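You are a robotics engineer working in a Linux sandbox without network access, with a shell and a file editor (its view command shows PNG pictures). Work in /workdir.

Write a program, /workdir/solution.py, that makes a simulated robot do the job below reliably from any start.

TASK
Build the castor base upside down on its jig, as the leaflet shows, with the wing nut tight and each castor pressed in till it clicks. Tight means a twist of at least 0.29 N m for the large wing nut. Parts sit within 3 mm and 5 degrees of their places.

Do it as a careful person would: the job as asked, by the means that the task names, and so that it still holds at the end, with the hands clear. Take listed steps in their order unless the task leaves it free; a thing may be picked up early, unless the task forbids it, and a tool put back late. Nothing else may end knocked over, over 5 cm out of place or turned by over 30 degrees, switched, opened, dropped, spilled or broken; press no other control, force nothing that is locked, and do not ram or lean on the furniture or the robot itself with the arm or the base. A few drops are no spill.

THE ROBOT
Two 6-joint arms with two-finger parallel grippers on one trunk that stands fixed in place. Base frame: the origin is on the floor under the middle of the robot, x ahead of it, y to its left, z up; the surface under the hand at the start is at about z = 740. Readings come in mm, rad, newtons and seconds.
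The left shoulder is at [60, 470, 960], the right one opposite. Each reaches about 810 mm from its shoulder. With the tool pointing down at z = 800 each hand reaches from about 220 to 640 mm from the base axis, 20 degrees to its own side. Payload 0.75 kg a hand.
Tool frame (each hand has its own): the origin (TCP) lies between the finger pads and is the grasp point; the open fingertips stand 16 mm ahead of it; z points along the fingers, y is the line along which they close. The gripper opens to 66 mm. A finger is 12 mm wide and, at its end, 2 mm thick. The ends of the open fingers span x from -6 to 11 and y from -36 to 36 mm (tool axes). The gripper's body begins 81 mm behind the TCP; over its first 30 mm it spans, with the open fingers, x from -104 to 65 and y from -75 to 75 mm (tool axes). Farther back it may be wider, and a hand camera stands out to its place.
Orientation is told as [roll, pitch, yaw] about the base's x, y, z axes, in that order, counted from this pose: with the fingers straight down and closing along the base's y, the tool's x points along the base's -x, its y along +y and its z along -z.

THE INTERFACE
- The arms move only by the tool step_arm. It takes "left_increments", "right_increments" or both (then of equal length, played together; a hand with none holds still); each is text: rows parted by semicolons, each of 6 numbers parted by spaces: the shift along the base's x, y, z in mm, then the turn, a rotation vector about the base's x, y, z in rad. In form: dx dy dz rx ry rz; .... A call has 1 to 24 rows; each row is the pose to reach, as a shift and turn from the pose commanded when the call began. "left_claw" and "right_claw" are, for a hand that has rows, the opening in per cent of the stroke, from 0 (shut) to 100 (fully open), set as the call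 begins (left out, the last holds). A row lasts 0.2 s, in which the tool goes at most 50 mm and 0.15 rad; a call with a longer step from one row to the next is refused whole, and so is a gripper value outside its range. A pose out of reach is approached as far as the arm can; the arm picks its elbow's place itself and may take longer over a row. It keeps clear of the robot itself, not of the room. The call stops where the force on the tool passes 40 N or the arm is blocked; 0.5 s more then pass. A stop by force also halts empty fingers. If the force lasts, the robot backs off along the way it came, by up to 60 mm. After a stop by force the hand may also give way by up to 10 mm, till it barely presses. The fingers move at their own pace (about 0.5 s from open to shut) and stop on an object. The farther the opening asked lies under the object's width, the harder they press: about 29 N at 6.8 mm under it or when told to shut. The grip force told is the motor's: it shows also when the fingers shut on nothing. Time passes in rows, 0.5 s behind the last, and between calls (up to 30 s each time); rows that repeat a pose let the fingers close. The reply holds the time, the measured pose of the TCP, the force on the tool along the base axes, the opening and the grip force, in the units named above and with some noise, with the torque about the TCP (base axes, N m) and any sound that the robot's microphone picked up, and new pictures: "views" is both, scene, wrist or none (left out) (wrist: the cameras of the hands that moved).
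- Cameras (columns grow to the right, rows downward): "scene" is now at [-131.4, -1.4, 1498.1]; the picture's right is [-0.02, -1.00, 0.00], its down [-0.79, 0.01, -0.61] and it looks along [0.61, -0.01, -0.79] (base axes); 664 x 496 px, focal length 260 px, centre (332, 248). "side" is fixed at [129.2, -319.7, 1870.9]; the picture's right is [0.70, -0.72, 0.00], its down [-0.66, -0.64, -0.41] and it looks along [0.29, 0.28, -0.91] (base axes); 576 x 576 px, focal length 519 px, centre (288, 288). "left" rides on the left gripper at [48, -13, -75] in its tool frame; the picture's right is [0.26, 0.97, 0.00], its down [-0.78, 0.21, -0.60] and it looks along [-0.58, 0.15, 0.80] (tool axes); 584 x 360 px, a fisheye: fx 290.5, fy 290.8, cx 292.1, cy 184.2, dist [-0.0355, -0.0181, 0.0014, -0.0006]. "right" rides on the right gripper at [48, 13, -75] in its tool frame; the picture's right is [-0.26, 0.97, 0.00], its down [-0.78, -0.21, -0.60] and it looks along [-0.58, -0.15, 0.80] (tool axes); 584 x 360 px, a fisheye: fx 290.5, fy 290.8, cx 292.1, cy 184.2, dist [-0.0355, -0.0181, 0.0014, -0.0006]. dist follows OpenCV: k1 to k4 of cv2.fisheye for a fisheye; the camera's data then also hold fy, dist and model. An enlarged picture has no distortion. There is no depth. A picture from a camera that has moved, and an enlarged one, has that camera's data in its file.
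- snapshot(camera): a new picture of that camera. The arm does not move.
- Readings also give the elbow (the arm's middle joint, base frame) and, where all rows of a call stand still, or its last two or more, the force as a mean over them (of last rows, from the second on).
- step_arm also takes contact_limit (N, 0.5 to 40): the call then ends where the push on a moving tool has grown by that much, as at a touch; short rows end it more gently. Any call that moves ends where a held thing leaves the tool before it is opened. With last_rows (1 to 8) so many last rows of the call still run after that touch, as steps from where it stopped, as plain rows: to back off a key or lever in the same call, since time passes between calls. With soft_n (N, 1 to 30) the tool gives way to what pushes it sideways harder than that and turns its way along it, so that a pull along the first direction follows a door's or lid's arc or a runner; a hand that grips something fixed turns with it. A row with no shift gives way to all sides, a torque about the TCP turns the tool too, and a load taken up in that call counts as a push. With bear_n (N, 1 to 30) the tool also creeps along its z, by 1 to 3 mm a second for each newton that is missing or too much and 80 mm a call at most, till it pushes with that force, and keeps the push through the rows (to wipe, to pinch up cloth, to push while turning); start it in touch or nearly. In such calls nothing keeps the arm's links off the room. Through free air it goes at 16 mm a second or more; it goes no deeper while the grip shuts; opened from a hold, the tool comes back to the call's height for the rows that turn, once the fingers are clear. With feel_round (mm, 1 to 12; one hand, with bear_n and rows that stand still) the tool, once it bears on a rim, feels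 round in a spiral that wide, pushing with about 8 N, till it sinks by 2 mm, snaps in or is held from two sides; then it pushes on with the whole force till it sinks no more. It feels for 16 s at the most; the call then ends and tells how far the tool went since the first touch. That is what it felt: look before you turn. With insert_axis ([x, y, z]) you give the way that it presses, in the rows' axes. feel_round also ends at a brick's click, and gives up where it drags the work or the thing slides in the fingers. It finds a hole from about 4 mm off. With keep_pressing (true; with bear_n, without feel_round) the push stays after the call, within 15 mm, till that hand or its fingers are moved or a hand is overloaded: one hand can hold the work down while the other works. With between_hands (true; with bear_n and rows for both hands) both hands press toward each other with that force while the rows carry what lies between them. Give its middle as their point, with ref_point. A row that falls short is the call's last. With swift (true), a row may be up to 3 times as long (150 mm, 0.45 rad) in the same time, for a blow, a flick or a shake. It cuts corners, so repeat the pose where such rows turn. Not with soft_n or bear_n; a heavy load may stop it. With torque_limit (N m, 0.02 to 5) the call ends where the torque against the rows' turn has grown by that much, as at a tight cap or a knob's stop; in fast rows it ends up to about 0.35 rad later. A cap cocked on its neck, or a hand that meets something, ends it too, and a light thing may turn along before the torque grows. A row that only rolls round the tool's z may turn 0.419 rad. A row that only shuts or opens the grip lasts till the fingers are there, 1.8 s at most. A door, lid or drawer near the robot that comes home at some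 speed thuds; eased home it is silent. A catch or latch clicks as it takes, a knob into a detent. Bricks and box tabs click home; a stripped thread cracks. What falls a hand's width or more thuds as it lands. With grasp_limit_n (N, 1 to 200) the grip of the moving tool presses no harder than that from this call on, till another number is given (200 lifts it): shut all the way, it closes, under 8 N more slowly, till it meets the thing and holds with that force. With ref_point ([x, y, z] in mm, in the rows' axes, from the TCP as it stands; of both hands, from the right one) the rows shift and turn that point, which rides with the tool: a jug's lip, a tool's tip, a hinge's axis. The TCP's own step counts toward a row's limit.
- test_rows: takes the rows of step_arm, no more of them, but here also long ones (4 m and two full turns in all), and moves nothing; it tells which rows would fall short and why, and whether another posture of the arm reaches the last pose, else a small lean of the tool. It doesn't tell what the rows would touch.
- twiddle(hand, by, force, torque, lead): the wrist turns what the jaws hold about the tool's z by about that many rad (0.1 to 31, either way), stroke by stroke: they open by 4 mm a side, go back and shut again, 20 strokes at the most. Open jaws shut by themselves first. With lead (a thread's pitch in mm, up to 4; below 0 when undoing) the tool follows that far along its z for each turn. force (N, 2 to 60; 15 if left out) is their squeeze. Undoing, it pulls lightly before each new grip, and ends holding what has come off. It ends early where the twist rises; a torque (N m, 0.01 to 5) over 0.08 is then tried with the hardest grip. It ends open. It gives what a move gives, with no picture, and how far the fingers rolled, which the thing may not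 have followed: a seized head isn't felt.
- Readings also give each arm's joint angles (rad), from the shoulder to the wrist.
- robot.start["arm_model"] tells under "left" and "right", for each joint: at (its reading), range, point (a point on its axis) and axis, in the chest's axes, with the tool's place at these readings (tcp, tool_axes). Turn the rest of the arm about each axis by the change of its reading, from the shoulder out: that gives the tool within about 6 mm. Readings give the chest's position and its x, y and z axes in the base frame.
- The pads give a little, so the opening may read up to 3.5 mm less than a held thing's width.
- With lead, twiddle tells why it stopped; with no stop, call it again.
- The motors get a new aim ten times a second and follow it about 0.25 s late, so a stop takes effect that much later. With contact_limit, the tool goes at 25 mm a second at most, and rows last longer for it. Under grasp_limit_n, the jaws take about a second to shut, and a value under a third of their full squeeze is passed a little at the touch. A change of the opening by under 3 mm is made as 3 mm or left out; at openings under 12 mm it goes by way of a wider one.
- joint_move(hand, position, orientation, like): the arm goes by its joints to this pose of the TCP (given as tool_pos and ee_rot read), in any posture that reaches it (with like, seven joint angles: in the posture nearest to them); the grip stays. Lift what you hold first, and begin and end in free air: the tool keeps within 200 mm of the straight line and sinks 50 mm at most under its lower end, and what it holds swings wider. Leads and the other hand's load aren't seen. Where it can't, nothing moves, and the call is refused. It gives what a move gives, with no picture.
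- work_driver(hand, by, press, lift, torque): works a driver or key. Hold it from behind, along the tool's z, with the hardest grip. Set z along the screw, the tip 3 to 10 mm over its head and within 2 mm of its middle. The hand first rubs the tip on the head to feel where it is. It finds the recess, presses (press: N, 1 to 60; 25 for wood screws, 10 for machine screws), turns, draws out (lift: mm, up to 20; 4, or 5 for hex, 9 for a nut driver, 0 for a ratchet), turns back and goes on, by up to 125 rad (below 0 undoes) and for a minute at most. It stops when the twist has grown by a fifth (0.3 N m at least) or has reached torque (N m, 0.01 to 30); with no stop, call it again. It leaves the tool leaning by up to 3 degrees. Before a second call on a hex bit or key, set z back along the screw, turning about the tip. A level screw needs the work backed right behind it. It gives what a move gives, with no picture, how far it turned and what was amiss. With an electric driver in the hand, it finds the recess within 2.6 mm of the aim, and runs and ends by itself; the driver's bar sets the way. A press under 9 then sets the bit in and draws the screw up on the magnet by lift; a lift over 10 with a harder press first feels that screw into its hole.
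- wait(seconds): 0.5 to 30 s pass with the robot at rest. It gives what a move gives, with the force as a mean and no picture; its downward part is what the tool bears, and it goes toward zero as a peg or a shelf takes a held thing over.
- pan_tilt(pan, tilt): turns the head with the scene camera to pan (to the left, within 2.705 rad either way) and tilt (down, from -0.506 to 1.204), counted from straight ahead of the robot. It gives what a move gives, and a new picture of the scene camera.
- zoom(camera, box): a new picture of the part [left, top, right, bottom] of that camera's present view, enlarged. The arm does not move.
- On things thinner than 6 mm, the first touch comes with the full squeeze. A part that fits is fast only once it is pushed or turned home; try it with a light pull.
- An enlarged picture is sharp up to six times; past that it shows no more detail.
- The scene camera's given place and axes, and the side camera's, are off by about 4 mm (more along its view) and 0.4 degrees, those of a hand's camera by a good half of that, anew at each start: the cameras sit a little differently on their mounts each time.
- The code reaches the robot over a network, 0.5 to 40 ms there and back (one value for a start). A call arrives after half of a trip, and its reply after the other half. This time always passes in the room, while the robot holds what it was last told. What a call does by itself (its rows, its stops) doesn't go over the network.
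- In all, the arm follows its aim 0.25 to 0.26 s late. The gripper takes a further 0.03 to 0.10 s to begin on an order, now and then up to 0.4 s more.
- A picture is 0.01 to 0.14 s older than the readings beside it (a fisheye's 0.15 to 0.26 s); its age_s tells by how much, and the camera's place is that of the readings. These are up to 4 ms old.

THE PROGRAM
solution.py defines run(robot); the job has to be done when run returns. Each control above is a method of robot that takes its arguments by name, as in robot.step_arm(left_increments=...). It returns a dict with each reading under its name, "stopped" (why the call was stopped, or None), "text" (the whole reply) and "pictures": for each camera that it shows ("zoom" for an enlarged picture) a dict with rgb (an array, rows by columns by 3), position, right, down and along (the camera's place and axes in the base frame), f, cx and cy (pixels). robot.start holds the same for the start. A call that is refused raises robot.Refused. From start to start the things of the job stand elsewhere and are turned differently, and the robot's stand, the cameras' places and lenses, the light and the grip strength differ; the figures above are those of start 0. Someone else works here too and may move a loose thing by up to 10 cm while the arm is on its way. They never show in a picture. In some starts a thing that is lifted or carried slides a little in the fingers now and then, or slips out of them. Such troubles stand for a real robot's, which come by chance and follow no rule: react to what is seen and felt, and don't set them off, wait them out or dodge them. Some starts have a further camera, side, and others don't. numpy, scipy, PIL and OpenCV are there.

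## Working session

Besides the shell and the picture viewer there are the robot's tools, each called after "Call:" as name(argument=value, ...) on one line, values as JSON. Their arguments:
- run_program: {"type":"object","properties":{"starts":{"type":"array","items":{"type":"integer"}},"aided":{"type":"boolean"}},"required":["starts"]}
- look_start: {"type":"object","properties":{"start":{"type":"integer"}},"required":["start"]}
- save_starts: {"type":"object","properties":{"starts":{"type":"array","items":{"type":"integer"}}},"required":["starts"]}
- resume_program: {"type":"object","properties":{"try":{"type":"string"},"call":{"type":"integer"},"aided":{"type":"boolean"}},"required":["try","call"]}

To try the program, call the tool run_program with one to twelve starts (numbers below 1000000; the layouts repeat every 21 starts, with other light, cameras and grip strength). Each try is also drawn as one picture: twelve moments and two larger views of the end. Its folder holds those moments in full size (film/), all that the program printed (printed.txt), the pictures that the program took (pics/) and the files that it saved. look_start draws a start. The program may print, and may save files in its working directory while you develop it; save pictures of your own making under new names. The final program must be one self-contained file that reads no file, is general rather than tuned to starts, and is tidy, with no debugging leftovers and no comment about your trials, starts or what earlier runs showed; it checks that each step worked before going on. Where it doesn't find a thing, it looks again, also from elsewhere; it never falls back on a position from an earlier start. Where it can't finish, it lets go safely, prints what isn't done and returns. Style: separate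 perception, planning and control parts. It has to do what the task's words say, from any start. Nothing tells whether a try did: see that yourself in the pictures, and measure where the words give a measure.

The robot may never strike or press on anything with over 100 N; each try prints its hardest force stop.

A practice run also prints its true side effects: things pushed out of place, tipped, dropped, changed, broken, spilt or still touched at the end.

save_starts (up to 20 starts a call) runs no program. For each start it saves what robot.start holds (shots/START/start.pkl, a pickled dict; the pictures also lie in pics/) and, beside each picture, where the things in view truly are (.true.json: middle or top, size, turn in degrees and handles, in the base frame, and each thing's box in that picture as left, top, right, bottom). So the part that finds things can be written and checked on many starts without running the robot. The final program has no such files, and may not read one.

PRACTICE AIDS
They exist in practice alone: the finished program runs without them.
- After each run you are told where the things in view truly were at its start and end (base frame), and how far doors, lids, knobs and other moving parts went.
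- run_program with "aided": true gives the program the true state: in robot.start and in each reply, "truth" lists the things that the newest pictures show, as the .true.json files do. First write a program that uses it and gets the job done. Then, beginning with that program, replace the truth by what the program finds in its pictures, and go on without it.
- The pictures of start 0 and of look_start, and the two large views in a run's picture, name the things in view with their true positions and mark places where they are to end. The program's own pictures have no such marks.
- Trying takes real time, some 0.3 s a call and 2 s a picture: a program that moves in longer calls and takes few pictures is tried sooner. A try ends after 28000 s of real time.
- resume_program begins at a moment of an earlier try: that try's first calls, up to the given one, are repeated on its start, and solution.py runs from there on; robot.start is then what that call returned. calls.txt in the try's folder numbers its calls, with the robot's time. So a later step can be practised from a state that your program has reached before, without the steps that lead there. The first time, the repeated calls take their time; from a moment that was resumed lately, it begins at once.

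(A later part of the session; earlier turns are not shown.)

```bash
cd /workdir; cat dev/h1.py dev/dbg.py dev/mk.sh dev/d5.py dev/e_13.py dev/mosaic.py dev/sim.py dev/k1.py; cat /tmp/o1
```

```text
def aimR(az,tilt,roll=0): return rot(EZ*az)@rot(-EY*tilt)@DOWN@rot(EZ*roll)
def go(arm,T,**k):
    q=arm.chain.solve(T)
    if q is None: raise Trouble('go: out of reach')
    ok=arm.follow([q],**k)
    if not ok: note('STOP go',arm.stopped)
    return ok
def park(arm): go(arm,frame(aimR(.3*np.sign(arm.chain.shoulder[1]),0),[330,550*np.sign(arm.chain.shoulder[1]),1080]),rest=0)
def campose(arm,point,az,elev,dist,roll=0):
    R=aimR(az,math.pi/2-elev-22*DEG,roll); d=np.array([-math.sin(22*DEG),0,math.cos(22*DEG)])
    return frame(R,np.array(point,float)-R@(arm.mount[:3,3]+d*dist))
def calibrate(rig,hubxy):
    hub=Body(shift(*hubxy,740),None,HUB); cal=Calibration(rig.arms,hub)
    for arm in rig.arms: park(arm)
    for arm in rig.arms:
        az=heading(hub.pose[:3,3]-arm.chain.shoulder); first=True
        for daz,el,d,roll in((0,55,240,0),(.7,45,230,0),(-.7,45,230,0),(0,58,240,1.2),(0,58,240,-1.2)):
            T=campose(arm,hub.pose[:3,3]+50*EZ,az+daz,el*DEG,d,roll)
            if arm.chain.solve(T) is None: note('skip',daz,el,roll); continue
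            go(arm,T); v=arm.picture(); m=find_mount(v,arm.mount,arm.fingers())
            if m: cal.add(arm,m,False)
            g=v.camera.pose.copy(); ok=find_camera(v,hub,.2 if first else .05)
            if ok: cal.add(arm,v.camera,True); first=False
            r=cal.solve(); note('cal',arm.side,bool(m),ok,hub.support,difference(v.camera.pose,g)*U,r[-2:])
        park(arm)
    note('hub',untwist(hub.pose)*U)
    return hub
def corners(body,pad=12):
    p=np.vstack([s.points for s in body.shape.solids]); return apply(body.pose,list(itertools.product(*zip(p.min(0)-pad,p.max(0)+pad))))
def observe(view,shape,pose,spread,covers=(),reach=0,widths=(5,3,2,1.3,1,1)):
    b=Body(pose,spread,shape); old=view.covers; view.covers=old+[(s,p,False) for s,p in covers]
    if reach:
        c=view.camera.pose; d=apply(inverse(c),pose[:3,3])[2]; off,_=best_offset(view,[b],reach*view.f/d); b.pose=shift(c[:3,:2]@off*d/view.f)@b.pose
    fit([(view,[b])],widths); view.covers=old; return b
def headzoom(rig,scene,P,f):
    u,v=View(scene).project(np.array(P,float)); H,W=scene['rgb'].shape[:2]; k=min(6,f/scene['f'])
    return View(rig.call('zoom',camera='scene',box=[u-W/2/k,v-H/2/k,u+W/2/k,v+H/2/k])['pictures']['zoom'])
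def state(rig,**more):
    return dict(arms=[dict(off=a.chain.offsets,base=a.chain.base,mount=a.mount,aim=a.aim,bias=a.bias) for a in rig.arms],start=rig.robot.start,**more)
def save_state(rig,name,**more):
    s=state(rig,**more); s['start']={k:v for k,v in s['start'].items() if k!='truth'}; s['start']['pictures']={c:{**p,'rgb':np.broadcast_to(np.uint8(0),np.shape(p['rgb']))} for c,p in s['start']['pictures'].items()}
    pickle.dump(s,open('st_%s_%d.pkl'%(name,Proxy.me.n),'wb')); note('state',name)
def load_state(robot,f):
    s=pickle.load(open(f,'rb')); now=robot.start; robot.start=s['start']; rig=Rig(robot)
    for a,d in zip(rig.arms,s['arms']): a.chain.offsets,a.chain.base,a.mount,a.aim,a.bias=d['off'],d['base'],d['mount'],d['aim'],d.get('bias',np.zeros(6)); a.read(now)
    return rig,s
PAD=np.array([3.8,0,12.])
def at_pad(R,p): return frame(R,np.array(p,float)-R@PAD)
def back(T,d): return T@shift(0,0,-d)
def pick(arm,shape,pose,R,pt,opening,name,spin=1e-3,covers=(),lift=70,held_spread=[1,.7,1,.05,.08,.05]):
    """R: tool axes in the world, pt: pad point in the thing's frame"""
    T=at_pad(R,apply(pose,pt)); go(arm,raised(back(T,70),60),opening=opening); arm.line(back(T,65)); v=arm.picture(corners(Body(pose,None,shape)))
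    b=observe(v,shape,pose,level_spread(pose,4,1.,.005,spin),reach=8,covers=covers); snap(name,v,[b]); note(name,b.support,b.seen,difference(b.pose,pose)*U)
    R=rot(EZ*difference(b.pose,pose)[5])@R; pose=b.pose; T=at_pad(R,apply(pose,pt))
    arm.line(raised(back(T,10),15)); arm.line(T,pace=10); note('miss',difference(T,arm.pose)*U); arm.settle(T,1,1.2,1.5*DEG,tries=2); note('miss',difference(T,arm.pose)*U,arm.force)
    arm.grip(0,4); note('grip',arm.opening,arm.squeeze,difference(T,arm.pose)*U); held=inverse(arm.pose)@pose; held=shift(0,-apply(held,pt)[1],0)@held
    p=arm.pose; arm.trace([raised(p,z) for z in(5,10,20,40,lift)]); note('lift',arm.opening,arm.force)
    return look_held(arm,shape,held,name+'_held',held_spread)
def look_held(arm,shape,held,name,spread):
    v=arm.picture(corners(Body(arm.pose@held,None,shape))); b=observe(v,shape,arm.pose@held,spread,reach=2); snap(name,v,[b]); note(name,b.support,b.seen,untwist(inverse(held)@inverse(arm.pose)@b.pose)*U,np.sqrt(np.diag(b.covariance))*U)
    return inverse(arm.pose)@b.pose
def level_goal(arm,held,R,p):
    """tool pose near orientation R with the held thing upright at p"""
    own=R@held[:3,:3]; return frame(swing(own[:,2],EZ)@own,p)@inverse(held)
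import pickle,time,base64,zlib,traceback,os
np.set_printoptions(precision=2,suppress=True,linewidth=170)
U=np.array([1,1,1,57.3,57.3,57.3])
LOG=[]; NOTES=[]
class Proxy:
    def __init__(s,robot): s._r=robot; s.start=robot.start; s.Refused=robot.Refused; s.n=0; s.t=robot.start.get('t',0); Proxy.me=s
    def __getattr__(s,name):
        if name.startswith('_'): raise AttributeError(name)
        def call(**k):
            try: r=getattr(s._r,name)(**k)
            except s.Refused as e: LOG.append(dict(name=name,args=k,refused=str(e))); raise
            s.n+=1; s.t=r.get('t',s.t)
            keep={a:b for a,b in r.items() if a not in('pictures','arm_model')}
            keep['pictures']={c:{**p,'rgb':cv2.imencode('.png',np.ascontiguousarray(p['rgb']))[1].tobytes() if 0 else None} for c,p in r.get('pictures',{}).items()}
            LOG.append(dict(name=name,args=k,reply=keep,n=s.n)); return r
        return call
def note(*a):
    line='[%d %.0fs] '%(Proxy.me.n,Proxy.me.t)+' '.join(('%.2f'%x if isinstance(x,float) else str(x)) for x in a); NOTES.append(line)
    with open('notes.txt','a') as f: f.write(line+'\n')
def snap(name,view,bodies):
    im=view.rgb.copy()
    for b in bodies:
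        pl,tg,_=visible_edges(view,b,bodies)
        if not len(pl): continue
        px,n,_=edge_pixels(view,b,pl,tg); o,t=match_edges(view,px,n,1.)
        for p,tt in zip(px,t): cv2.circle(im,(int(round(p[0])),int(round(p[1]))),1,(0,255,0) if tt>.4 else (255,0,0),-1)
    cv2.imwrite('s%03d_%s.jpg'%(Proxy.me.n,name),im[...,::-1],[1,88])
def dump(): pickle.dump(LOG,open('log.pkl','wb'))
def run(robot):
    try: main(Proxy(robot))
    except Exception: print(traceback.format_exc()[-900:])
    finally: dump()
#!/bin/bash
# experiment build: all finished src pieces + dbg + experiment
cd /workdir; cat $(ls src/*.py | grep -v '^src/9') dev/dbg.py "$@" > solution.py; python3 -m py_compile solution.py && echo built
from mosaic import *
from truth import truth
np.set_printoptions(precision=1,suppress=True,linewidth=170)
for n in map(int,sys.argv[1:]):
    t0=time.time(); v=View(mosaic(n)); hub=find_hub(v); t1=time.time()
    w=np.array([x for x in truth(n) if 'washer' in x['name']][0]['centre'])+[170,265,0]
    print(n,'hub',hub.pose[:2,3]-w[:2],round(heading(hub.pose[:,0])/DEG,1))
    hub.pose[:2,3]=w[:2]+[{2:-5,14:-5,10:-2,11:-2,5:7.5,6:7.5,13:5.5}.get(n,0),0]
    v.camera=Body(v.told,[4,4,10,.007,.007,.007]); aim_camera(v,[hub],30); fit([(v,[hub])],(8,5,3,2,1.3,1,1)); v.camera.spread=None
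    col=Colours(v,hub.pose[:3,3]); bare=col.bare; top=np.zeros(bare.shape,np.uint8); cv2.fillConvexPoly(top,cv2.convexHull(np.argwhere(bare)[:,::-1].astype(np.int32)),1)
    region=(top>0)&~cv2.erode(bare.astype(np.uint8),round_kernel(6)).astype(bool)&outlined(v,[np.array(list(itertools.product((200,840),(-800,700),[750.])))])
    S=Survey(v,[hub,Body(hub.pose,None,JIG)],region,col); F=S.fixtures(); t2=time.time()
    found=S.parts(COUNTS); t3=time.time()
    print('  ',[f'{b.support:.2f}' for b in F],{s.name:sum(b.shape is s for b in found) for s in COUNTS if sum(b.shape is s for b in found)!=COUNTS[s]},'%.1f %.1f %.1f'%(t1-t0,t2-t1,t3-t2))
    found=found+([] if len(found)==18 else S.rejected[:1]); v.rgb=v.rgb.copy(); v.rgb[bare]=v.rgb[bare]*.8
    cv2.imwrite(f'/workdir/viz/d{n}.png',draw(v,found+F,crop=True)[...,::-1])
    pickle.dump(dict(hub=hub.pose,things=[(b.shape.name,b.pose) for b in found+F]),open(f'/workdir/dev/scene{n}.pkl','wb'))
def main(robot):
    rig=Rig(robot)
    for a in rig.arms: park(a)
    scene=rig.call('pan_tilt',pan=0,tilt=.85)['pictures']['scene']; v=View(scene); k=min(6,1500/v.f)
    px=v.project(np.array(list(itertools.product((220,830),(-720,560),(740,800)))))
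    lo,hi=np.maximum(px.min(0),0),np.minimum(px.max(0),v.size); tile=v.size/k; n=np.ceil((hi-lo)/tile).astype(int)
    for x in np.linspace(lo[0],hi[0]-tile[0],n[0]):
        for y in np.linspace(lo[1],hi[1]-tile[1],n[1]): rig.call('zoom',camera='scene',box=[x,y,x+tile[0],y+tile[1]])
from lib import *
def stitch0(pictures,f=1500.):
    boxes=np.array([[-p['cx']/p['f'],-p['cy']/p['f'],(p['rgb'].shape[1]-p['cx'])/p['f'],(p['rgb'].shape[0]-p['cy'])/p['f']] for p in pictures])*f
    lo,hi=boxes[:,:2].min(0),boxes[:,2:].max(0); size=(hi-lo).astype(int); rgb=np.zeros((size[1],size[0],3),np.uint8)
    for p,b in zip(pictures,boxes):
        s=f/p['f']; M=np.c_[np.eye(2)*s,b[:2]-lo+(s-1)/2]
        cv2.warpAffine(p['rgb'],M,tuple(size),rgb,cv2.INTER_LINEAR,cv2.BORDER_TRANSPARENT)
    return dict(pictures[0],rgb=rgb,f=f,cx=-lo[0],cy=-lo[1])
def mosaic(n):
    if n<10: return stitch0([load(f'/workdir/runs/003_start{n}/pics/{k:03d}_zoom') for k in(8,10,11,13,12,14,9)])
    return stitch0([load(f) for f in sorted(glob.glob(f'/workdir/runs/025_start{n}/pics/*_zoom.png'))])
if __name__=='__main__':
    for n in range(20):
        m=mosaic(n); cv2.imwrite(f'/workdir/viz/m{n}.png',m['rgb'][...,::-1]); print(n,m['rgb'].shape,end=' ')
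# offline stand-ins for replaying logged pictures
from lib import *
class FakeRobot:
    class Refused(Exception): pass
    def __init__(s,n): s.start=pickle.load(open(f'/workdir/shots/{n}/start.pkl','rb'))
def logview(rig,l):
    a=getattr(rig,l['h']); a.read(l); v=View(l['pic'],Body(a.pose@a.mount)); v.covers=[(b.shape,inverse(a.mount)@b.pose,True) for b in a.fingers()]; return a,v
def calib_from(rig,L,hubxy,verbose=True):
    hub=Body(shift(*hubxy,740),None,HUB); cal=Calibration(rig.arms,hub); seen=set()
    for l in L:
        a,v=logview(rig,l); t=time.time(); m=find_mount(v,a.mount,a.fingers())
        if m: cal.add(a,m,False)
        g=v.camera.pose.copy(); ok=find_camera(v,hub,.05 if a in seen else .2); 
        if ok: cal.add(a,v.camera,True); seen.add(a)
        t1=time.time(); r=cal.solve()
        if verbose: print(a.side,bool(m),ok,round(hub.support,2),(difference(v.camera.pose,g)*[1,1,1,57,57,57]).round(1),r.round(1)[-2:],'%.2f %.2f'%(t1-t,time.time()-t1))
    return hub,cal
exec(open('/workdir/dev/h1.py').read())
U=np.array([1,1,1,57.3,57.3,57.3])
def runlog(run): return [l for l in pickle.load(open(f'/workdir/runs/{run}/log.pkl','rb')) if 'reply' in l]
def rig_at(run,st,n):
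    """rig with the state file st and the readings as of call n"""
    L=runlog(run); r=FakeRobot(0); r.start=[l['reply'] for l in L if l['n']<=n and 'left_tool_pos' in l['reply']][-1]
    return load_state(r,glob.glob(f'/workdir/runs/{st}' if '/' in st else f'/workdir/runs/{run}/st_{st}*')[0])
def pic_at(run,n):
    k=[l['n'] for l in runlog(run) if l['name']=='zoom']; F=sorted(glob.glob(f'/workdir/runs/{run}/pics/*_zoom.png'),key=lambda f:int(os.path.basename(f).split('_')[0]))[-len(k):]
    return load(F[k.index(n)])
def wire(view,shape,pose,im,col=(0,255,0),scale=1):
    for s in shape.solids:
        p=(view.project(apply(pose,s.points))+.5)*scale-.5; cv2.polylines(im,[cv2.convexHull(p.astype(np.float32)).round().astype(np.int32)],True,col,1)
from sim import *
np.set_printoptions(precision=2,suppress=True,linewidth=170)
L=runlog('017_start0'); rig,s=rig_at('017_start0','hover',19); R=rig.right; T=R.chain.reading(R.aim)
for l in L:
    if l['n']>19 and l['n']<31 and l['name']=='step_arm':
        row=np.array(l['args']['right_increments'].split(';')[-1].split(),float); T=stepped(T,row); R.read(l['reply']); aim=R.chain.angles(T)
        J=R.chain.jacobian(R.q); tau=J[:3].T@R.force/1000+J[3:].T@R.torque
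        print(l['n'],'lag',(aim-R.q+R.sag(R.q))/DEG,'tau',tau,R.force,R.torque)
print(R.q)
0 hub [-3.2  7.5] 0.2
    leg 0.90/0.78 0.89/0.79 0.88/0.76 0.88/0.77 0.84/0.73
    clamp disc 0.92/0.82
    castor 0.81/0.66 0.79/0.69 0.73/0.65 0.73/0.69 0.68/0.65
    washer 0.76/0.79
    bush 0.84/0.74 0.81/0.71 0.78/0.71 0.75/0.67 0.73/0.65
    wing nut 0.75/0.70
   ['0.82', '0.82', '0.76'] {} 1.2 3.0 3.4
1 hub [-1.9  2. ] 0.1
    leg 0.92/0.77 0.91/0.79 0.91/0.79 0.89/0.76 0.88/0.77
    clamp disc 0.90/0.81
    castor 0.78/0.71 0.78/0.70 0.76/0.67 0.76/0.71 0.66/0.66
    washer 0.69/0.78
    bush 0.86/0.71 0.83/0.72 0.79/0.74 0.70/0.64 0.67/0.72
    wing nut 0.79/0.69
   ['0.74', '0.82', '0.76'] {} 1.1 2.9 3.0
2 hub [9.2 4.5] 0.3
    leg 0.89/0.77 0.87/0.77 0.85/0.76 0.84/0.73 0.83/0.75
    clamp disc 0.79/0.69
    castor 0.79/0.67 0.75/0.70 0.75/0.65 0.73/0.66 0.73/0.68
    washer 0.77/0.78
    bush 0.86/0.69 0.81/0.67 0.80/0.67 0.79/0.70 0.75/0.70
    wing nut 0.78/0.66
   ['0.83', '0.82', '0.75'] {} 1.1 2.7 3.1
3 hub [-6.6 -0.5] 0.1
    leg 0.93/0.80 0.89/0.77 0.88/0.78 0.87/0.71 0.87/0.75
    clamp disc 0.93/0.82
    castor 0.85/0.74 0.76/0.69 0.76/0.68 0.74/0.67 0.73/0.64
    washer 0.78/0.79
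    bush 0.82/0.69 0.80/0.68 0.79/0.67 0.72/0.63 0.72/0.71
    wing nut 0.81/0.71
   ['0.78', '0.80', '0.63'] {} 1.1 3.0 2.8
4 hub [-0.1  2.1] 0.3
    leg 0.87/0.74 0.87/0.76 0.86/0.72 0.86/0.75 0.86/0.76
    clamp disc 0.91/0.80
    castor 0.79/0.70 0.79/0.67 0.76/0.71 0.76/0.65 0.71/0.66
    washer 0.74/0.78
    bush 0.84/0.69 0.82/0.68 0.81/0.71 0.81/0.66 0.77/0.68
    wing nut 0.76/0.67
   ['0.76', '0.74', '0.71'] {} 0.8 2.2 2.0
5 hub [-8.2  6.9] 0.1
    leg 0.90/0.80 0.89/0.77 0.87/0.77 0.85/0.72 0.85/0.77
    clamp disc 0.89/0.81
    castor 0.77/0.68 0.74/0.65 0.73/0.66 0.72/0.67 0.72/0.63
    washer 0.75/0.79
    bush 0.87/0.71 0.85/0.70 0.82/0.69 0.81/0.68 0.81/0.70
    wing nut 0.82/0.71
   ['0.80', '0.79', '0.74'] {} 0.7 2.0 2.0
6 hub [-9.3 -1.5] 0.0
    leg 0.93/0.79 0.90/0.81 0.88/0.77 0.87/0.77 0.84/0.71
    clamp disc 0.92/0.82
    castor 0.82/0.71 0.79/0.68 0.79/0.68 0.76/0.64 0.74/0.66
    washer 0.76/0.78
    bush 0.86/0.76 0.86/0.74 0.86/0.73 0.84/0.71 0.82/0.69
    wing nut 0.81/0.69
   ['0.83', '0.83', '0.77'] {} 0.7 1.8 1.9
7 hub [ 1.7 -2.9] -0.1
    leg 0.88/0.77 0.87/0.77 0.84/0.75 0.83/0.75 0.81/0.69
    clamp disc 0.89/0.79
    castor 0.78/0.68 0.74/0.67 0.74/0.69 0.72/0.64 0.67/0.67
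    washer 0.71/0.77
    bush 0.81/0.68 0.79/0.66 0.76/0.66 0.75/0.63 0.66/0.68
    wing nut 0.76/0.68
   ['0.83', '0.72', '0.75'] {} 0.9 2.1 2.3
8 hub [-4.8 -0.5] -0.2
    leg 0.93/0.79 0.88/0.77 0.87/0.69 0.86/0.76 0.84/0.77
    clamp disc 0.80/0.82
    castor 0.85/0.71 0.77/0.67 0.76/0.70 0.76/0.66 0.73/0.66
    washer 0.76/0.79
    bush 0.84/0.71 0.82/0.72 0.82/0.70 0.78/0.67 0.78/0.67
    wing nut 0.74/0.64
   ['0.79', '0.73', '0.77'] {} 0.9 2.3 2.6
9 hub [12.7 -6. ] -0.1
    leg 0.91/0.77 0.89/0.77 0.87/0.78 0.85/0.76 0.85/0.78
    clamp disc 0.79/0.81
    castor 0.82/0.72 0.82/0.70 0.81/0.68 0.77/0.68 0.72/0.68
    washer 0.76/0.80
    bush 0.86/0.68 0.85/0.74 0.84/0.73 0.82/0.69 0.79/0.67
    wing nut 0.68/0.63
   ['0.78', '0.72', '0.74'] {} 1.0 2.6 2.6
10 hub [13.2  2.5] 0.0
    leg 0.89/0.81 0.89/0.80 0.86/0.77 0.84/0.76 0.83/0.75
    clamp disc 0.85/0.81
    castor 0.78/0.72 0.75/0.64 0.75/0.64 0.72/0.66 0.70/0.68
    washer 0.67/0.77
    bush 0.82/0.70 0.81/0.73 0.79/0.68 0.74/0.72 0.64/0.69
    wing nut 0.79/0.67
   ['0.76', '0.78', '0.75'] {} 0.6 2.0 2.4
11 hub [-2.4  5.7] 0.4
    leg 0.93/0.77 0.92/0.80 0.89/0.77 0.86/0.74 0.85/0.81
    clamp disc 0.73/0.65
    castor 0.86/0.74 0.83/0.71 0.80/0.72 0.77/0.68 0.52/0.41 0.45/0.37
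    washer 0.67/0.80
    bush 0.83/0.69 0.83/0.70 0.83/0.69 0.71/0.66 0.66/0.60 0.62/0.61 0.60/0.42 0.59/0.45 0.59/0.53 0.58/0.69
    wing nut 0.68/0.69
    castor 0.77/0.69
   ['0.83', '0.74', '0.76'] {} 0.6 2.1 3.9
12 hub [-3.8 -4.3] 0.0
    leg 0.90/0.77 0.89/0.77 0.88/0.78 0.86/0.76 0.83/0.72
    clamp disc 0.89/0.80
    castor 0.78/0.69 0.75/0.67 0.71/0.68 0.70/0.68 0.50/0.00 0.46/0.43 0.45/0.68
    washer 0.69/0.77
    bush 0.84/0.69 0.82/0.69 0.80/0.68 0.79/0.69 0.77/0.66
    wing nut 0.75/0.71
    castor 0.61/0.47 0.59/0.54 0.46/0.00 0.46/0.39
   ['0.77', '0.81', '0.75'] {} 0.6 2.4 4.1
13 hub [-9.4 -6.3] 71.6
    leg 0.88/0.75 0.87/0.76 0.86/0.76 0.85/0.76 0.83/0.76
    clamp disc 0.89/0.78
    castor 0.85/0.72 0.81/0.67 0.80/0.71 0.75/0.66 0.73/0.65
    washer 0.74/0.79
    bush 0.86/0.73 0.83/0.68 0.82/0.71 0.82/0.72 0.78/0.69
    wing nut 0.75/0.69
   ['0.83', '0.82', '0.73'] {} 0.5 1.7 2.2
14 hub [ 3.6 -4.1] -0.0
    leg 0.91/0.78 0.88/0.77 0.87/0.80 0.84/0.72 0.81/0.77
    clamp disc 0.90/0.79
    castor 0.79/0.67 0.78/0.68 0.77/0.69 0.74/0.63 0.64/0.67
    washer 0.68/0.77
    bush 0.81/0.71 0.80/0.68 0.79/0.68 0.77/0.68 0.77/0.66
    wing nut 0.71/0.69
    castor 0.66/0.52 0.56/0.00 0.53/0.00 0.52/0.52 0.47/0.00
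   ['0.83', '0.79', '0.75'] {} 0.6 1.9 3.5
15 hub [-8.4 -0.6] -0.2
    leg 0.89/0.77 0.89/0.76 0.88/0.72 0.87/0.77 0.84/0.75
    clamp disc 0.74/0.74
    castor 0.78/0.69 0.76/0.66 0.74/0.72 0.72/0.68 0.71/0.65
    washer 0.71/0.77
    bush 0.84/0.69 0.84/0.74 0.81/0.72 0.80/0.69 0.78/0.71
    wing nut 0.83/0.73
   ['0.82', '0.83', '0.76'] {} 0.6 2.1 2.5
16 hub [2.1 1.4] -0.2
    leg 0.92/0.80 0.89/0.77 0.87/0.78 0.86/0.73 0.84/0.71
    clamp disc 0.82/0.72
    castor 0.79/0.67 0.79/0.71 0.77/0.66 0.74/0.66 0.53/0.00 0.47/0.35 0.46/0.35
    washer 0.76/0.78
    bush 0.87/0.73 0.85/0.71 0.84/0.69 0.81/0.70 0.80/0.70
    wing nut 0.59/0.71
    castor 0.65/0.67
   ['0.83', '0.70', '0.76'] {} 0.6 2.2 3.8
17 hub [1.7 3.1] 0.0
    leg 0.88/0.75 0.88/0.79 0.86/0.76 0.86/0.79 0.85/0.79
    clamp disc 0.90/0.77
    castor 0.77/0.70 0.77/0.70 0.74/0.70 0.72/0.70 0.69/0.65
    washer 0.68/0.78
    bush 0.85/0.71 0.80/0.75 0.77/0.66 0.77/0.71 0.76/0.70
    wing nut 0.63/0.64
   ['0.80', '0.81', '0.76'] {} 0.7 2.0 2.4
18 hub [-0.2  0.1] -0.0
    leg 0.90/0.79 0.90/0.78 0.86/0.76 0.86/0.74 0.84/0.73
    clamp disc 0.90/0.81
    castor 0.76/0.66 0.73/0.66 0.73/0.64 0.72/0.64 0.72/0.64
    washer 0.74/0.76
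    bush 0.84/0.73 0.83/0.72 0.82/0.72 0.81/0.70 0.77/0.67
    wing nut 0.74/0.66
   ['0.80', '0.81', '0.73'] {} 0.6 1.6 2.1
19 hub [2.5 2.6] -0.0
    leg 0.89/0.78 0.89/0.79 0.89/0.79 0.88/0.79 0.86/0.76
    clamp disc 0.93/0.83
    castor 0.84/0.72 0.80/0.70 0.80/0.68 0.73/0.68 0.54/0.00
    washer 0.76/0.80
    bush 0.84/0.69 0.81/0.68 0.80/0.71 0.77/0.66 0.76/0.70
    wing nut 0.76/0.63
    castor 0.59/0.50 0.55/0.00 0.53/0.53 0.50/0.00 0.45/0.37
   ['0.81', '0.73', '0.76'] {} 0.6 1.8 3.4
```

```bash
cd /workdir; cat dev/e_9.py dev/e_11.py dev/e_12.py; echo ------; cat dev/e_1.py dev/e_3.py dev/e_6.py
```

```text
def snd(rig): return [l for l in rig.text.split('\n') if not l.startswith(('left_','right_','t:','chest','head'))]
def main(robot):
    rig,s=load_state(robot,'/workdir/runs/015_start0/st_bush_39.pkl'); L,R=rig.arms; H=s['hub']; leg=s['leg']; sock=leg@shift(SOCKET,0,SOCKET_TOP+FLANGE); R.sync()
    scene=rig.call('pan_tilt',pan=0,tilt=.85)['pictures']['scene']; TIP=np.array([3.8,0,16.2])
    C=pickle.load(open('/workdir/dev/castor0.pkl','rb')); z=C[:3,2]; A=aimR(heading(-z),35*DEG,math.pi); R.line(raised(R.pose,80))
    up=np.sign(C[2,1]); held=pick(R,CASTOR,C,A,AXLE+[0,0,-2],64,'castor',spin=.1,lift=140,held_spread=[1,1,1,.05,.08,.05])
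    best=None
    for a in np.arange(24)*15*DEG:
        G=frame(rot(EZ*a),sock[:3,3])@inverse(held); q=R.chain.solve(G,.15); q2=R.chain.solve(raised(G,70),.1)
        if q is not None and q2 is not None:
            c=G[:3,2]@leg[:3,0]
            if best is None or c<best[0]: best=(c,a,q)
    note(best)
    goal=lambda z:frame(rot(EZ*best[1]),sock[:3,3]+[0,0,z])@inverse(held)
    def look(name):
        nonlocal held,leg,sock
        v=R.picture(np.vstack([corners(Body(R.pose@held,None,CASTOR),3),corners(Body(sock,None,WASHER),15)]))
        c=observe(v,CASTOR,R.pose@held,[1,1,1,.03,.05,.03],covers=[(LEG,leg),(BUSH,raised(sock,-25))]); note(name,c.support,untwist(inverse(held)@inverse(R.pose)@c.pose)*U); held=inverse(R.pose)@c.pose
        l=observe(v,LEG,leg,level_spread(leg,2,1,.004,.02),covers=[(BUSH,raised(sock,-25)),(CASTOR,c.pose)]); note(' leg',l.support,difference(l.pose,leg)*U,np.sqrt(np.diag(l.covariance))*U); leg=l.pose; sock=leg@shift(SOCKET,0,SOCKET_TOP+FLANGE)
        b=observe(v,BUSH,raised(sock,-25),level_spread(sock,1,1,.004,.001),covers=[(LEG,leg),(CASTOR,c.pose)],widths=(2,1.3,1,1)); snap(name,v,[c,l,b]); note(' bush',b.support,untwist(inverse(sock)@b.pose)*U,'tip',apply(inverse(sock)@c.pose,[0,0,-STEM]))
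    go(R,goal(130)); R.line(goal(40)); look('c_h2'); pt=apply(held,[0,0,-STEM])
    R.line(goal(STEM+6),pace=10); R.settle(goal(STEM+4),.6,2,.7*DEG,point=pt); note('at',untwist(inverse(sock)@R.pose@held)*U,R.force); look('hover'); R.settle(goal(STEM+3),.5,2,.7*DEG,point=pt)
    save_state(rig,'hover',hub=H,leg=leg,held=held,a=best[1])
    for z in(STEM-4,STEM-11,2,-5,-12):
        R.line(goal(z),pace=4,free=False); note('down',z,R.stopped,untwist(inverse(sock)@R.pose@held)*U,R.force,snd(rig)); look('d%d'%z)
    R.line(R.pose,free=False); C=R.pose@held; R.grip(62,2); R.line(back(R.pose,50)); R.line(raised(R.pose,70)); headzoom(rig,scene,sock[:3,3],1560)
    save_state(rig,'stands',hub=H,leg=leg,castor=C)
def main(robot):
    rig,s=load_state(robot,'/workdir/runs/011_start0/st_nuton_43.pkl'); L,R=rig.arms; H=s['hub']; R.lose_aim(); R.line(raised(R.pose,30)); R.sync()
    az=heading(H[:3,3]-R.chain.shoulder); c=H[:3,3]; t=21*DEG
    N=H@shift(0,0,87.5)@turn(EZ,-101*DEG)
    def tip(roll,z): A=aimR(az,t,roll); return frame(A,c+[0,0,z+5]-aimR(az,t)@[0,0,16.2-5/math.cos(t)])
    def look(name):
        nonlocal N,H
        v=R.picture(corners(Body(raised(H,62),None,DISC),20))
        d=observe(v,DISC,raised(H,62),level_spread(H,2,1,.004,.001),covers=[(NUT,N)],widths=(8,5,3,2,1.3,1,1)); o=shift(d.pose[:3,3]-raised(H,62)[:3,3])
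        h=observe(v,HUB,o@H,level_spread(H,.5,.5,.004,.3),covers=[(DISC,d.pose),(NUT,N)],widths=(12,8,5,3,2,1.3,1,1)); H=inverse(o)@h.pose; H[:3,3]=c
        best=max((observe(v,NUT,o@N@turn(EZ,a),level_spread(N,.5,2,.01,.2),widths=(8,5,3,2,1.3,1,1)) for a in np.arange(8)*math.pi/8),key=lambda b:b.support); N=inverse(o)@best.pose; snap(name,v,[h,d,best])
        note(name,best.support,d.support,o[:3,3],'nut on disc',(inverse(d.pose)@best.pose)[:3,3],'lean',N[:2,2]*57,'yaw',heading(N[:,0])/DEG%180,'hub',heading(H[:,0])/DEG,h.support)
    def roll(to,opening=None,**k):
        d=to-R.aim[5]; n=max(1,math.ceil(abs(d)/.4)); aims=[R.aim]*(3 if opening else 0)+[R.aim+np.r_[0,0,0,0,0,d*(i+1)/n] for i in range(n)]; return R.send(aims,opening,**k)
    R.line(tip(0,115),opening=66); look('first'); z=N[2,3]-740; R.line(tip(0,z+8),pace=8); R.settle(tip(0,z+8),1,1.5,1*DEG,point=[0,0,12]); note(R.q,difference(tip(0,z+8),R.pose)*U); P=R.pose
    def start():
        rs=np.arange(-2.9,.3,.02); return rs[np.argmin([abs(aimR(az,t,r)[:,1]@N[:3,0]) for r in rs])]
    def say(n): note(n,R.stopped,R.opening,R.squeeze,'lag',(R.aim[5]-R.q[5])/DEG,R.pose[:3,3]-P[:3,3],R.force,R.torque@R.pose[:3,2],R.torque[2],[l for l in rig.text.split('\n') if 'heard' in l])
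    for k in range(12):
        roll(start()); roll(2.95,26); say('roll')
        if R.stopped: return
        roll(R.aim[5]-.2); roll(0,66); look('n%d'%k)
        if k==4: R.line(tip(0,91),pace=8); R.settle(tip(0,91),1,1.5,1*DEG,point=[0,0,12]); P=R.pose
        if N[2,3]-740<81.2: break
    save_state(rig,'fork',hub=H,nut=N)
    leg=H@turn(EZ,144*DEG)@shift(LEG_SEAT,0,22); L.sync(); a=heading(leg[:3,0]); T=at_pad(aimR(a+math.pi,0),apply(leg,[45,0,18])); go(L,raised(T,80),opening=60); L.line(T); L.grip(0,3); note('hold',L.opening,L.force); PL=L.pose
    for k in range(2):
        roll(start()); R.grip(24,3); big=False
        while R.aim[5]<2.8:
            lag=(R.aim[5]-R.q[5])/DEG
            if lag>15: big=True; break
            roll(R.aim[5]+(.2 if lag<1.5 else .1)); say('%.2f %.2f'%(R.aim[5],R.q[5])); note('   left',L.pose[:3,3]-PL[:3,3])
            if R.stopped: return
        roll(R.q[5]-.15); roll(0,66); look('t%d'%k)
        if big: break
    L.grip(60,2); L.line(raised(L.pose,60)); R.line(raised(R.pose,50))
def main(robot):
    rig,s=load_state(robot,'/workdir/runs/020_start0/st_fork_53.pkl'); L,R=rig.arms; H=s['hub']
    az=heading(H[:3,3]-R.chain.shoulder); c=H[:3,3]; t=21*DEG
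    N=s['nut']; P=R.pose
    def tip(roll,z): A=aimR(az,t,roll); return frame(A,c+[0,0,z+5]-aimR(az,t)@[0,0,16.2-5/math.cos(t)])
    def look(name):
        nonlocal N,H
        v=R.picture(corners(Body(raised(H,62),None,DISC),20))
        d=observe(v,DISC,raised(H,62),level_spread(H,2,1,.004,.001),covers=[(NUT,N)],widths=(8,5,3,2,1.3,1,1)); o=shift(d.pose[:3,3]-raised(H,62)[:3,3])
        h=observe(v,HUB,o@H,level_spread(H,.5,.5,.004,.3),covers=[(DISC,d.pose),(NUT,N)],widths=(12,8,5,3,2,1.3,1,1)); H=inverse(o)@h.pose; H[:3,3]=c
        best=max((observe(v,NUT,o@N@turn(EZ,a),level_spread(N,.5,2,.01,.2),widths=(8,5,3,2,1.3,1,1)) for a in np.arange(8)*math.pi/8),key=lambda b:b.support); N=inverse(o)@best.pose; snap(name,v,[h,d,best])
        note(name,best.support,d.support,o[:3,3],'nut on disc',(inverse(d.pose)@best.pose)[:3,3],'lean',N[:2,2]*57,'yaw',heading(N[:,0])/DEG%180,'hub',heading(H[:,0])/DEG,h.support)
    def roll(to,opening=None,**k):
        d=to-R.aim[5]; n=max(1,math.ceil(abs(d)/.4)); aims=[R.aim]*(3 if opening else 0)+[R.aim+np.r_[0,0,0,0,0,d*(i+1)/n] for i in range(n)]; return R.send(aims,opening,**k)
    def start():
        rs=np.arange(-2.9,.3,.02); return rs[np.argmin([abs(aimR(az,t,r)[:,1]@N[:3,0]) for r in rs])]
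    def say(n): note(n,R.stopped,R.opening,R.squeeze,'lag',(R.aim[5]-R.q[5])/DEG,R.pose[:3,3]-P[:3,3],R.force,R.torque@R.pose[:3,2],R.torque[2],L.pose[:3,3]-P2[:3,3],[l for l in rig.text.split('\n') if 'heard' in l])
    leg=H@turn(EZ,140.5*DEG)@shift(LEG_SEAT,0,22); L.sync(); a=heading(leg[:3,0]); T=at_pad(aimR(a+math.pi,16*DEG,0),apply(leg,[70,0,22])); go(L,raised(T,80),opening=60); L.line(T); L.grip(0,3); note('hold',L.opening,L.force); P2=L.pose; R.line(tip(0,87),pace=8); R.settle(tip(0,87),1,1.5,1*DEG,point=[0,0,12]); P=R.pose; Q0=R.q
    for k in range(3):
        roll(start()); R.grip(26,3); big=False
        while R.aim[5]<2.8:
            lag=(R.aim[5]-R.q[5])/DEG
            if lag>15: big=True; break
            roll(R.aim[5]+(.25 if lag<2 else .12)); say('%.2f %.2f'%(R.aim[5],R.q[5]))
            if R.stopped: note("resync"); R.sync(np.r_[Q0[:5],R.q[5]+.1])
        roll(R.q[5]-.15); roll(0,66); look('t%d'%k)
        if big: break
    L.grip(60,2); L.line(raised(L.pose,60)); R.line(raised(R.pose,50))
------
def main(robot):
    rig=Rig(robot); hub=calibrate(rig,(500,15)); L,R=rig.arms
    R.grip(66); L.grip(66); save_state(rig,'cal',hub=hub.pose)
    # leg
    leg=frame(rot(EZ*5*DEG),[405-3.6,237+3.3,740]); G=frame(np.c_[EX,-EY,-EZ],[-45,0,24])
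    go(L,raised(leg@G,130),opening=58); L.line(raised(leg@G,60)); v=L.picture(corners(Body(leg,None,LEG)))
    b=observe(v,LEG,leg,level_spread(leg,4,1.5,.005,.05),reach=8); snap('leg',v,[b]); note('leg',b.support,b.seen,difference(b.pose,leg)*U); leg=b.pose
    L.line(raised(leg@G,32)); note('miss',difference(raised(leg@G,32),L.pose)*U); L.settle(raised(leg@G,32),1,2,1*DEG); note('miss',difference(raised(leg@G,32),L.pose)*U)
    L.line(leg@G,pace=15); note('miss',difference(leg@G,L.pose)*U,L.force)
    L.grip(0,4); note('grip',L.opening,L.squeeze,difference(leg@G,L.pose)*U); held=inverse(L.pose)@leg
    L.line(raised(L.pose,90)); note('lift',L.opening,L.force)
    v=L.picture(); b=observe(v,LEG,L.pose@held,[2,1,2,.02,.08,.02],reach=3); snap('held',v,[b]); note('held',b.support,b.seen,untwist(inverse(held)@inverse(L.pose)@b.pose)*U,np.sqrt(np.diag(b.covariance))*U); held=inverse(L.pose)@b.pose
    seat=turn(EZ,144*DEG)@shift(LEG_SEAT,0,SLOT_FLOOR); H=hub.pose
    go(L,raised(H@seat@inverse(held),85)); L.line(raised(H@seat@inverse(held),50)); save_state(rig,'hover',hub=H,held=held)
    def look(tag):
        nonlocal H,held
        v=L.picture(); b=observe(v,LEG,L.pose@held,[.7,.4,.7,.01,.02,.01],covers=[(HUB,H)],widths=(3,2,1.3,1,1)); h=observe(v,HUB,H,level_spread(H,2,2,.008,.02),covers=[(LEG,b.pose)],reach=3); snap(tag,v,[b,h])
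        note(tag,b.support,h.support,'slip',untwist(inverse(held)@inverse(L.pose)@b.pose)*U,'hub',difference(h.pose,H)*U); held=inverse(L.pose)@b.pose; H=h.pose
        note('  head in slot',untwist(shift(82,0,0)@inverse(H@seat)@b.pose@shift(-82,0,0))*U,L.force,L.torque)
    look('hover'); pt=apply(held,[-82,0,0])
    L.settle(raised(H@seat@inverse(held),45),.4,1.5,.5*DEG,point=pt); look('near')
    for z in(36,28,15,0,-5):
        L.line(raised(H@seat@inverse(held),z),pace=6,free=False); note('down',z,L.stopped,difference(raised(H@seat@inverse(held),z),L.pose)*U); look('z%d'%z)
    L.grip(50,3); L.line(raised(L.pose,60)); v=L.picture(); b=observe(v,LEG,H@seat,[2,2,4,.02,.04,.02],covers=[(HUB,H)]); h=observe(v,HUB,H,level_spread(H,2,2,.008,.02),covers=[(LEG,b.pose)],reach=3); snap('end',v,[b,h])
    note('  head in slot',untwist(shift(82,0,0)@inverse(h.pose@seat)@b.pose@shift(-82,0,0))*U); park(L); save_state(rig,'leg1',hub=h.pose)
    scene=rig.call('pan_tilt',pan=0,tilt=.7)['pictures']['scene']
    for tilt,roll in((0,0),(0,1.57),(1.0,1.57),(0,-.8)):
        go(R,frame(aimR(0.,tilt,roll),[430+100*tilt,-60,1000+50*tilt])); headzoom(rig,scene,R.pose[:3,3]-R.pose[:3,2]*90,1150)
def main(robot):
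    rig,s=load_state(robot,'/workdir/runs/010_start0/st_disc_29.pkl'); L,R=rig.arms; H=s['hub']; o=np.array([-3.6,3.3,0])
    scene=rig.call('pan_tilt',pan=0,tilt=.85)['pictures']['scene']
    az=heading(H[:3,3]-R.chain.shoulder); t=22*DEG; legp=H@turn(EZ,144*DEG)@shift(LEG_SEAT,0,22); cov=[(LEG,legp),(DISC,raised(H,62))]
    def put(shape,held,name,zs,opening):
        nonlocal H
        goal=lambda z:level_goal(R,held,aimR(az,t),apply(H,[0,0,z]))
        go(R,goal(160)); R.line(goal(115)); v=R.picture(); h=observe(v,HUB,H,level_spread(H,1.5,1,.004,.005),covers=cov+[(shape,R.pose@held)],widths=(3,2,1.3,1,1)); snap(name+'_hub',v,[h]); note('hub',h.support,h.seen,difference(h.pose,H)*U,np.sqrt(np.diag(h.covariance))*U); H=h.pose
        held=look_held(R,shape,held,name+'_h2',[.7,.4,.7,.02,.04,.02])
        pt=held[:3,3]; R.line(goal(94),pace=10); R.settle(goal(93),.4,1.5,.7*DEG,point=pt); note('at',untwist(inverse(H)@R.pose@held)*U,R.force)
        for z in zs:
            R.line(goal(z),pace=4,free=False); note('down',z,R.stopped,untwist(inverse(H)@R.pose@held)*U,R.force)
        R.picture(corners(Body(raised(H,80),None,NUT)))
        return held
    W=shift(np.array([330,-250,740])+o)
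    held=pick(R,WASHER,raised(W,WASHER_REST),aimR(130*DEG,t),[0,0,1.5],48,'washer',covers=[(STAND,W)],lift=100)
    put(WASHER,held,'washer',(86,81),48); R.grip(48,3); R.line(raised(R.pose,60)); R.picture(corners(Body(raised(H,80),None,NUT))); cov.append((WASHER,raised(H,78))); save_state(rig,'washer',hub=H)
    N=frame(rot(EZ*.495),[291,-375,740]); t=0
    for a in (.495+math.pi,):
        Rp=aimR(a,22*DEG,0); note('q',R.chain.solve(at_pad(Rp,[291,-375,749])))
    t=22*DEG
    held=pick(R,NUT,N,aimR(.495+math.pi-.6,t),[0,0,9],44,'nut',spin=.1,lift=100)
    held=put(NUT,held,'nut',(88,84,80),44); save_state(rig,'nuton',hub=H,held=held)
    held=look_held(R,NUT,held,'nut_h3',[.7,.4,.7,.04,.06,.04])
    R.grip(44,3); R.line(raised(R.pose,40)); p=R.picture(corners(Body(raised(H,80),None,NUT))); headzoom(rig,scene,apply(H,[0,0,80]),1560)
def main(robot):
    rig=Rig(robot); L,R=rig.arms
    def show(tag,T): note(tag,difference(R.chain.reading(R.q),T)*U,((R.chain.angles(T)-R.q)/DEG))
    def rows(ps,T0,**k): return rig.call('step_arm',right_increments='; '.join(' '.join('%.4f'%v for v in difference(p,T0)) for p in ps),**k)
    T=frame(aimR(-.3,0),[330,-550,1080]); e=Rotation.from_matrix(T[:3,:3]@DOWN.T).as_euler('xyz')
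    r=rig.call('joint_move',hand='right',position=T[:3,3].tolist(),orientation=e.tolist()); note(r['text'][:60].replace('\n','|'),'...',r['text'][-250:].replace('\n','|'),r['stopped']); show('jm',T)
    rows([T]*3,T); show('hold',T)
    T2=frame(aimR(.6,.3),[530,-130,950]); e=Rotation.from_matrix(T2[:3,:3]@DOWN.T).as_euler('xyz')
    r=rig.call('joint_move',hand='right',position=T2[:3,3].tolist(),orientation=e.tolist()); show('jm2',T2); rows([T2]*3,T2); show('hold',T2); T=T2
    for d in(-2.8,5.6,-5.6,2.8):
        n=math.ceil(abs(d)/.4); ps=[T@turn(EZ,d*(i+1)/n) for i in range(n)]; rows(ps,T); T=ps[-1]; show('roll',T)
    for dz in(20,-20,20,-20):
        ps=[raised(T,dz)]; rows(ps,T); T=ps[-1]; show('z',T)
    r=rows([raised(T,-30)],T,contact_limit=.5); note(r['stopped']); show('cl',T)
    r=rows([T@turn(EZ,.4),T@turn(EZ,.8)],T,torque_limit=.02); note(r['stopped']); show('tl',T)
    r=rows([T]*3,T,bear_n=1); note(r['stopped'],r['text'][-300:].replace('\n','|')); show('bear',T)
```

```bash
cd /workdir; cat dev/lib.py; python3 dev/six.py 0 8 11 14; cat dev/six.py dev/t.py
```

```text
import glob,sys
sys.path.insert(0,'/workdir/dev')
for _f in sorted(glob.glob('/workdir/src/*.py')): exec(compile(open(_f).read(),_f,'exec'))
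from tools import load,pics,tile,rect
import pickle,json,time,os
def draw(view,bodies,scale=1,crop=None,gamma=1,pad=15):
    im=cv2.resize((255*(view.rgb/255.)**gamma).astype(np.uint8),None,fx=scale,fy=scale,interpolation=cv2.INTER_CUBIC); allp=[]
    for b in bodies:
        pl,tg,_=visible_edges(view,b,bodies)
        if not len(pl): continue
        px,n,_=edge_pixels(view,b,pl,tg); o,t=match_edges(view,px,n,1.)
        if crop is None or crop is True or b is crop: allp.append(px)
        for p,tt in zip(px,t):
            q=(p+.5)*scale-.5
            cv2.circle(im,(int(round(q[0])),int(round(q[1]))),1,(0,255,0) if tt>.4 else (255,0,0),-1)
    if crop is not None and allp:
        a=np.vstack(allp); lo=np.maximum((a.min(0)-pad)*scale,0).astype(int); hi=((a.max(0)+pad)*scale).astype(int)
        im=im[lo[1]:hi[1],lo[0]:hi[0]]
    return im
def shapefit(build,P,sight,free,iters=6,widths=(3,2,1.3,1,1,1),prior=3.):
    """build(P)->dict name->Shape; sight: [(view,[bodies with .kind])]; fits params `free` with all poses"""
    for it in range(iters):
        S=build(P)
        for v,g in sight:
            for b in g: b.shape=S[b.kind]
        dS=[build({**P,k:P[k]+1e-3}) for k in free]
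        bodies=[b for b in dict.fromkeys(b for v,g in sight for b in(v.camera,*g)) if b.spread is not None]
        sl={b:slice(6*i,6*i+6) for i,b in enumerate(bodies)}; n=6*len(bodies); N=np.zeros((n+len(free),)*2); g_=np.zeros(len(N))
        N[n:,n:]=np.eye(len(free))/prior**2; w=widths[min(it,len(widths)-1)]; res=[]
        for b in bodies:
            W=np.linalg.inv(b.spread); N[sl[b],sl[b]]=W; g_[sl[b]]=W@untwist(inverse(b.pose)@b.guess)
        for v,g in sight:
            for b in g:
                pl,tg,num=visible_edges(v,b,g)
                if not len(pl): continue
                px,nm,loc=edge_pixels(v,b,pl,tg); o,t=match_edges(v,px,nm,w)
                s=np.c_[nm,-(nm*loc[:,:2]).sum(1)/loc[:,2]]*v.f/loc[:,2:]
                J=np.zeros((len(pl),len(N))); own=s@(v.camera.pose[:3,:3].T@b.pose[:3,:3])
                if v.camera in sl: J[:,sl[v.camera]]=np.c_[-s,np.cross(s,loc)]
                if b in sl: J[:,sl[b]]=np.c_[own,np.cross(pl,own)]
                eye=apply(inverse(b.pose),v.camera.pose[:3,3])
                for k,d in enumerate(dS):
                    p2,_,n2=d[b.kind].facing(eye); m=dict(zip(n2,p2))
                    dp=np.array([m.get(i,p)-p for i,p in zip(num,pl)])/1e-3; dp[np.abs(dp).max(1)>500]=0
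                    J[:,n+k]=(dp*own).sum(1)
                Wt=J.T*(t/w**2); N+=Wt@J; g_+=Wt@o; res.append(np.c_[o,t])
        C=np.linalg.inv(N); st=C@g_
        for b in bodies: b.pose=b.pose@twist(st[sl[b]])
        for k,name in enumerate(free): P[name]+=st[n+k]
    r=np.vstack(res); print('rms',np.sqrt((r[:,0]**2*r[:,1]).sum()/r[:,1].sum()).round(3),'trust',r[:,1].mean().round(2))
    print({k:(round(float(P[k]),2),round(float(np.sqrt(C[n+i,n+i])),2)) for i,k in enumerate(free)})
    S=build(P)
    for v,g in sight:
        for b in g: b.shape=S[b.kind]
    return S
def kb(kind,S,pose,spread=None):
    b=Body(pose,spread,S[kind]); b.kind=kind; return b
import cv2,numpy as np,sys
ims=[cv2.imread(f'/workdir/viz/d{n}.png') for n in sys.argv[1:]]
ims=[cv2.resize(i[:,int(i.shape[1]*.5):],(640,500),interpolation=cv2.INTER_AREA) for i in ims]
cv2.imwrite('/workdir/viz/a.png',np.vstack([np.hstack(ims[i:i+3]) for i in range(0,len(ims),3)]))
#!/usr/bin/env python3
# tile pictures: t.py cols size files...
import sys; sys.path.insert(0,'/workdir/dev')
from tools import *
n,s=int(sys.argv[1]),int(sys.argv[2]); ims=[]
for f in sys.argv[3:]:
    i=np.array(Image.open(f).convert('RGB')); i=cv2.resize(i,None,fx=s/max(i.shape),fy=s/max(i.shape),interpolation=cv2.INTER_AREA)
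    cv2.putText(i,os.path.basename(f)[:-4][:22],(3,13),0,.45,(255,255,0),1); ims.append(i)
tile(ims,n,'a.png')Traceback (most recent call last):
  File "/workdir/dev/six.py", line 4, in <module>
    cv2.imwrite('/workdir/viz/a.png',np.vstack([np.hstack(ims[i:i+3]) for i in range(0,len(ims),3)]))
                                     ~~~~~~~~~^^^^^^^^^^^^^^^^^^^^^^^^^^^^^^^^^^^^^^^^^^^^^^^^^^^^^^
    return _nx.concatenate(arrs, 0, dtype=dtype, casting=casting)
           ~~~~~~~~~~~~~~~^^^^^^^^^^^^^^^^^^^^^^^^^^^^^^^^^^^^^^^
ValueError: all the input array dimensions except for the concatenation axis must match exactly, but along dimension 1, the array at index 0 has size 1920 and the array at index 1 has size 640
```

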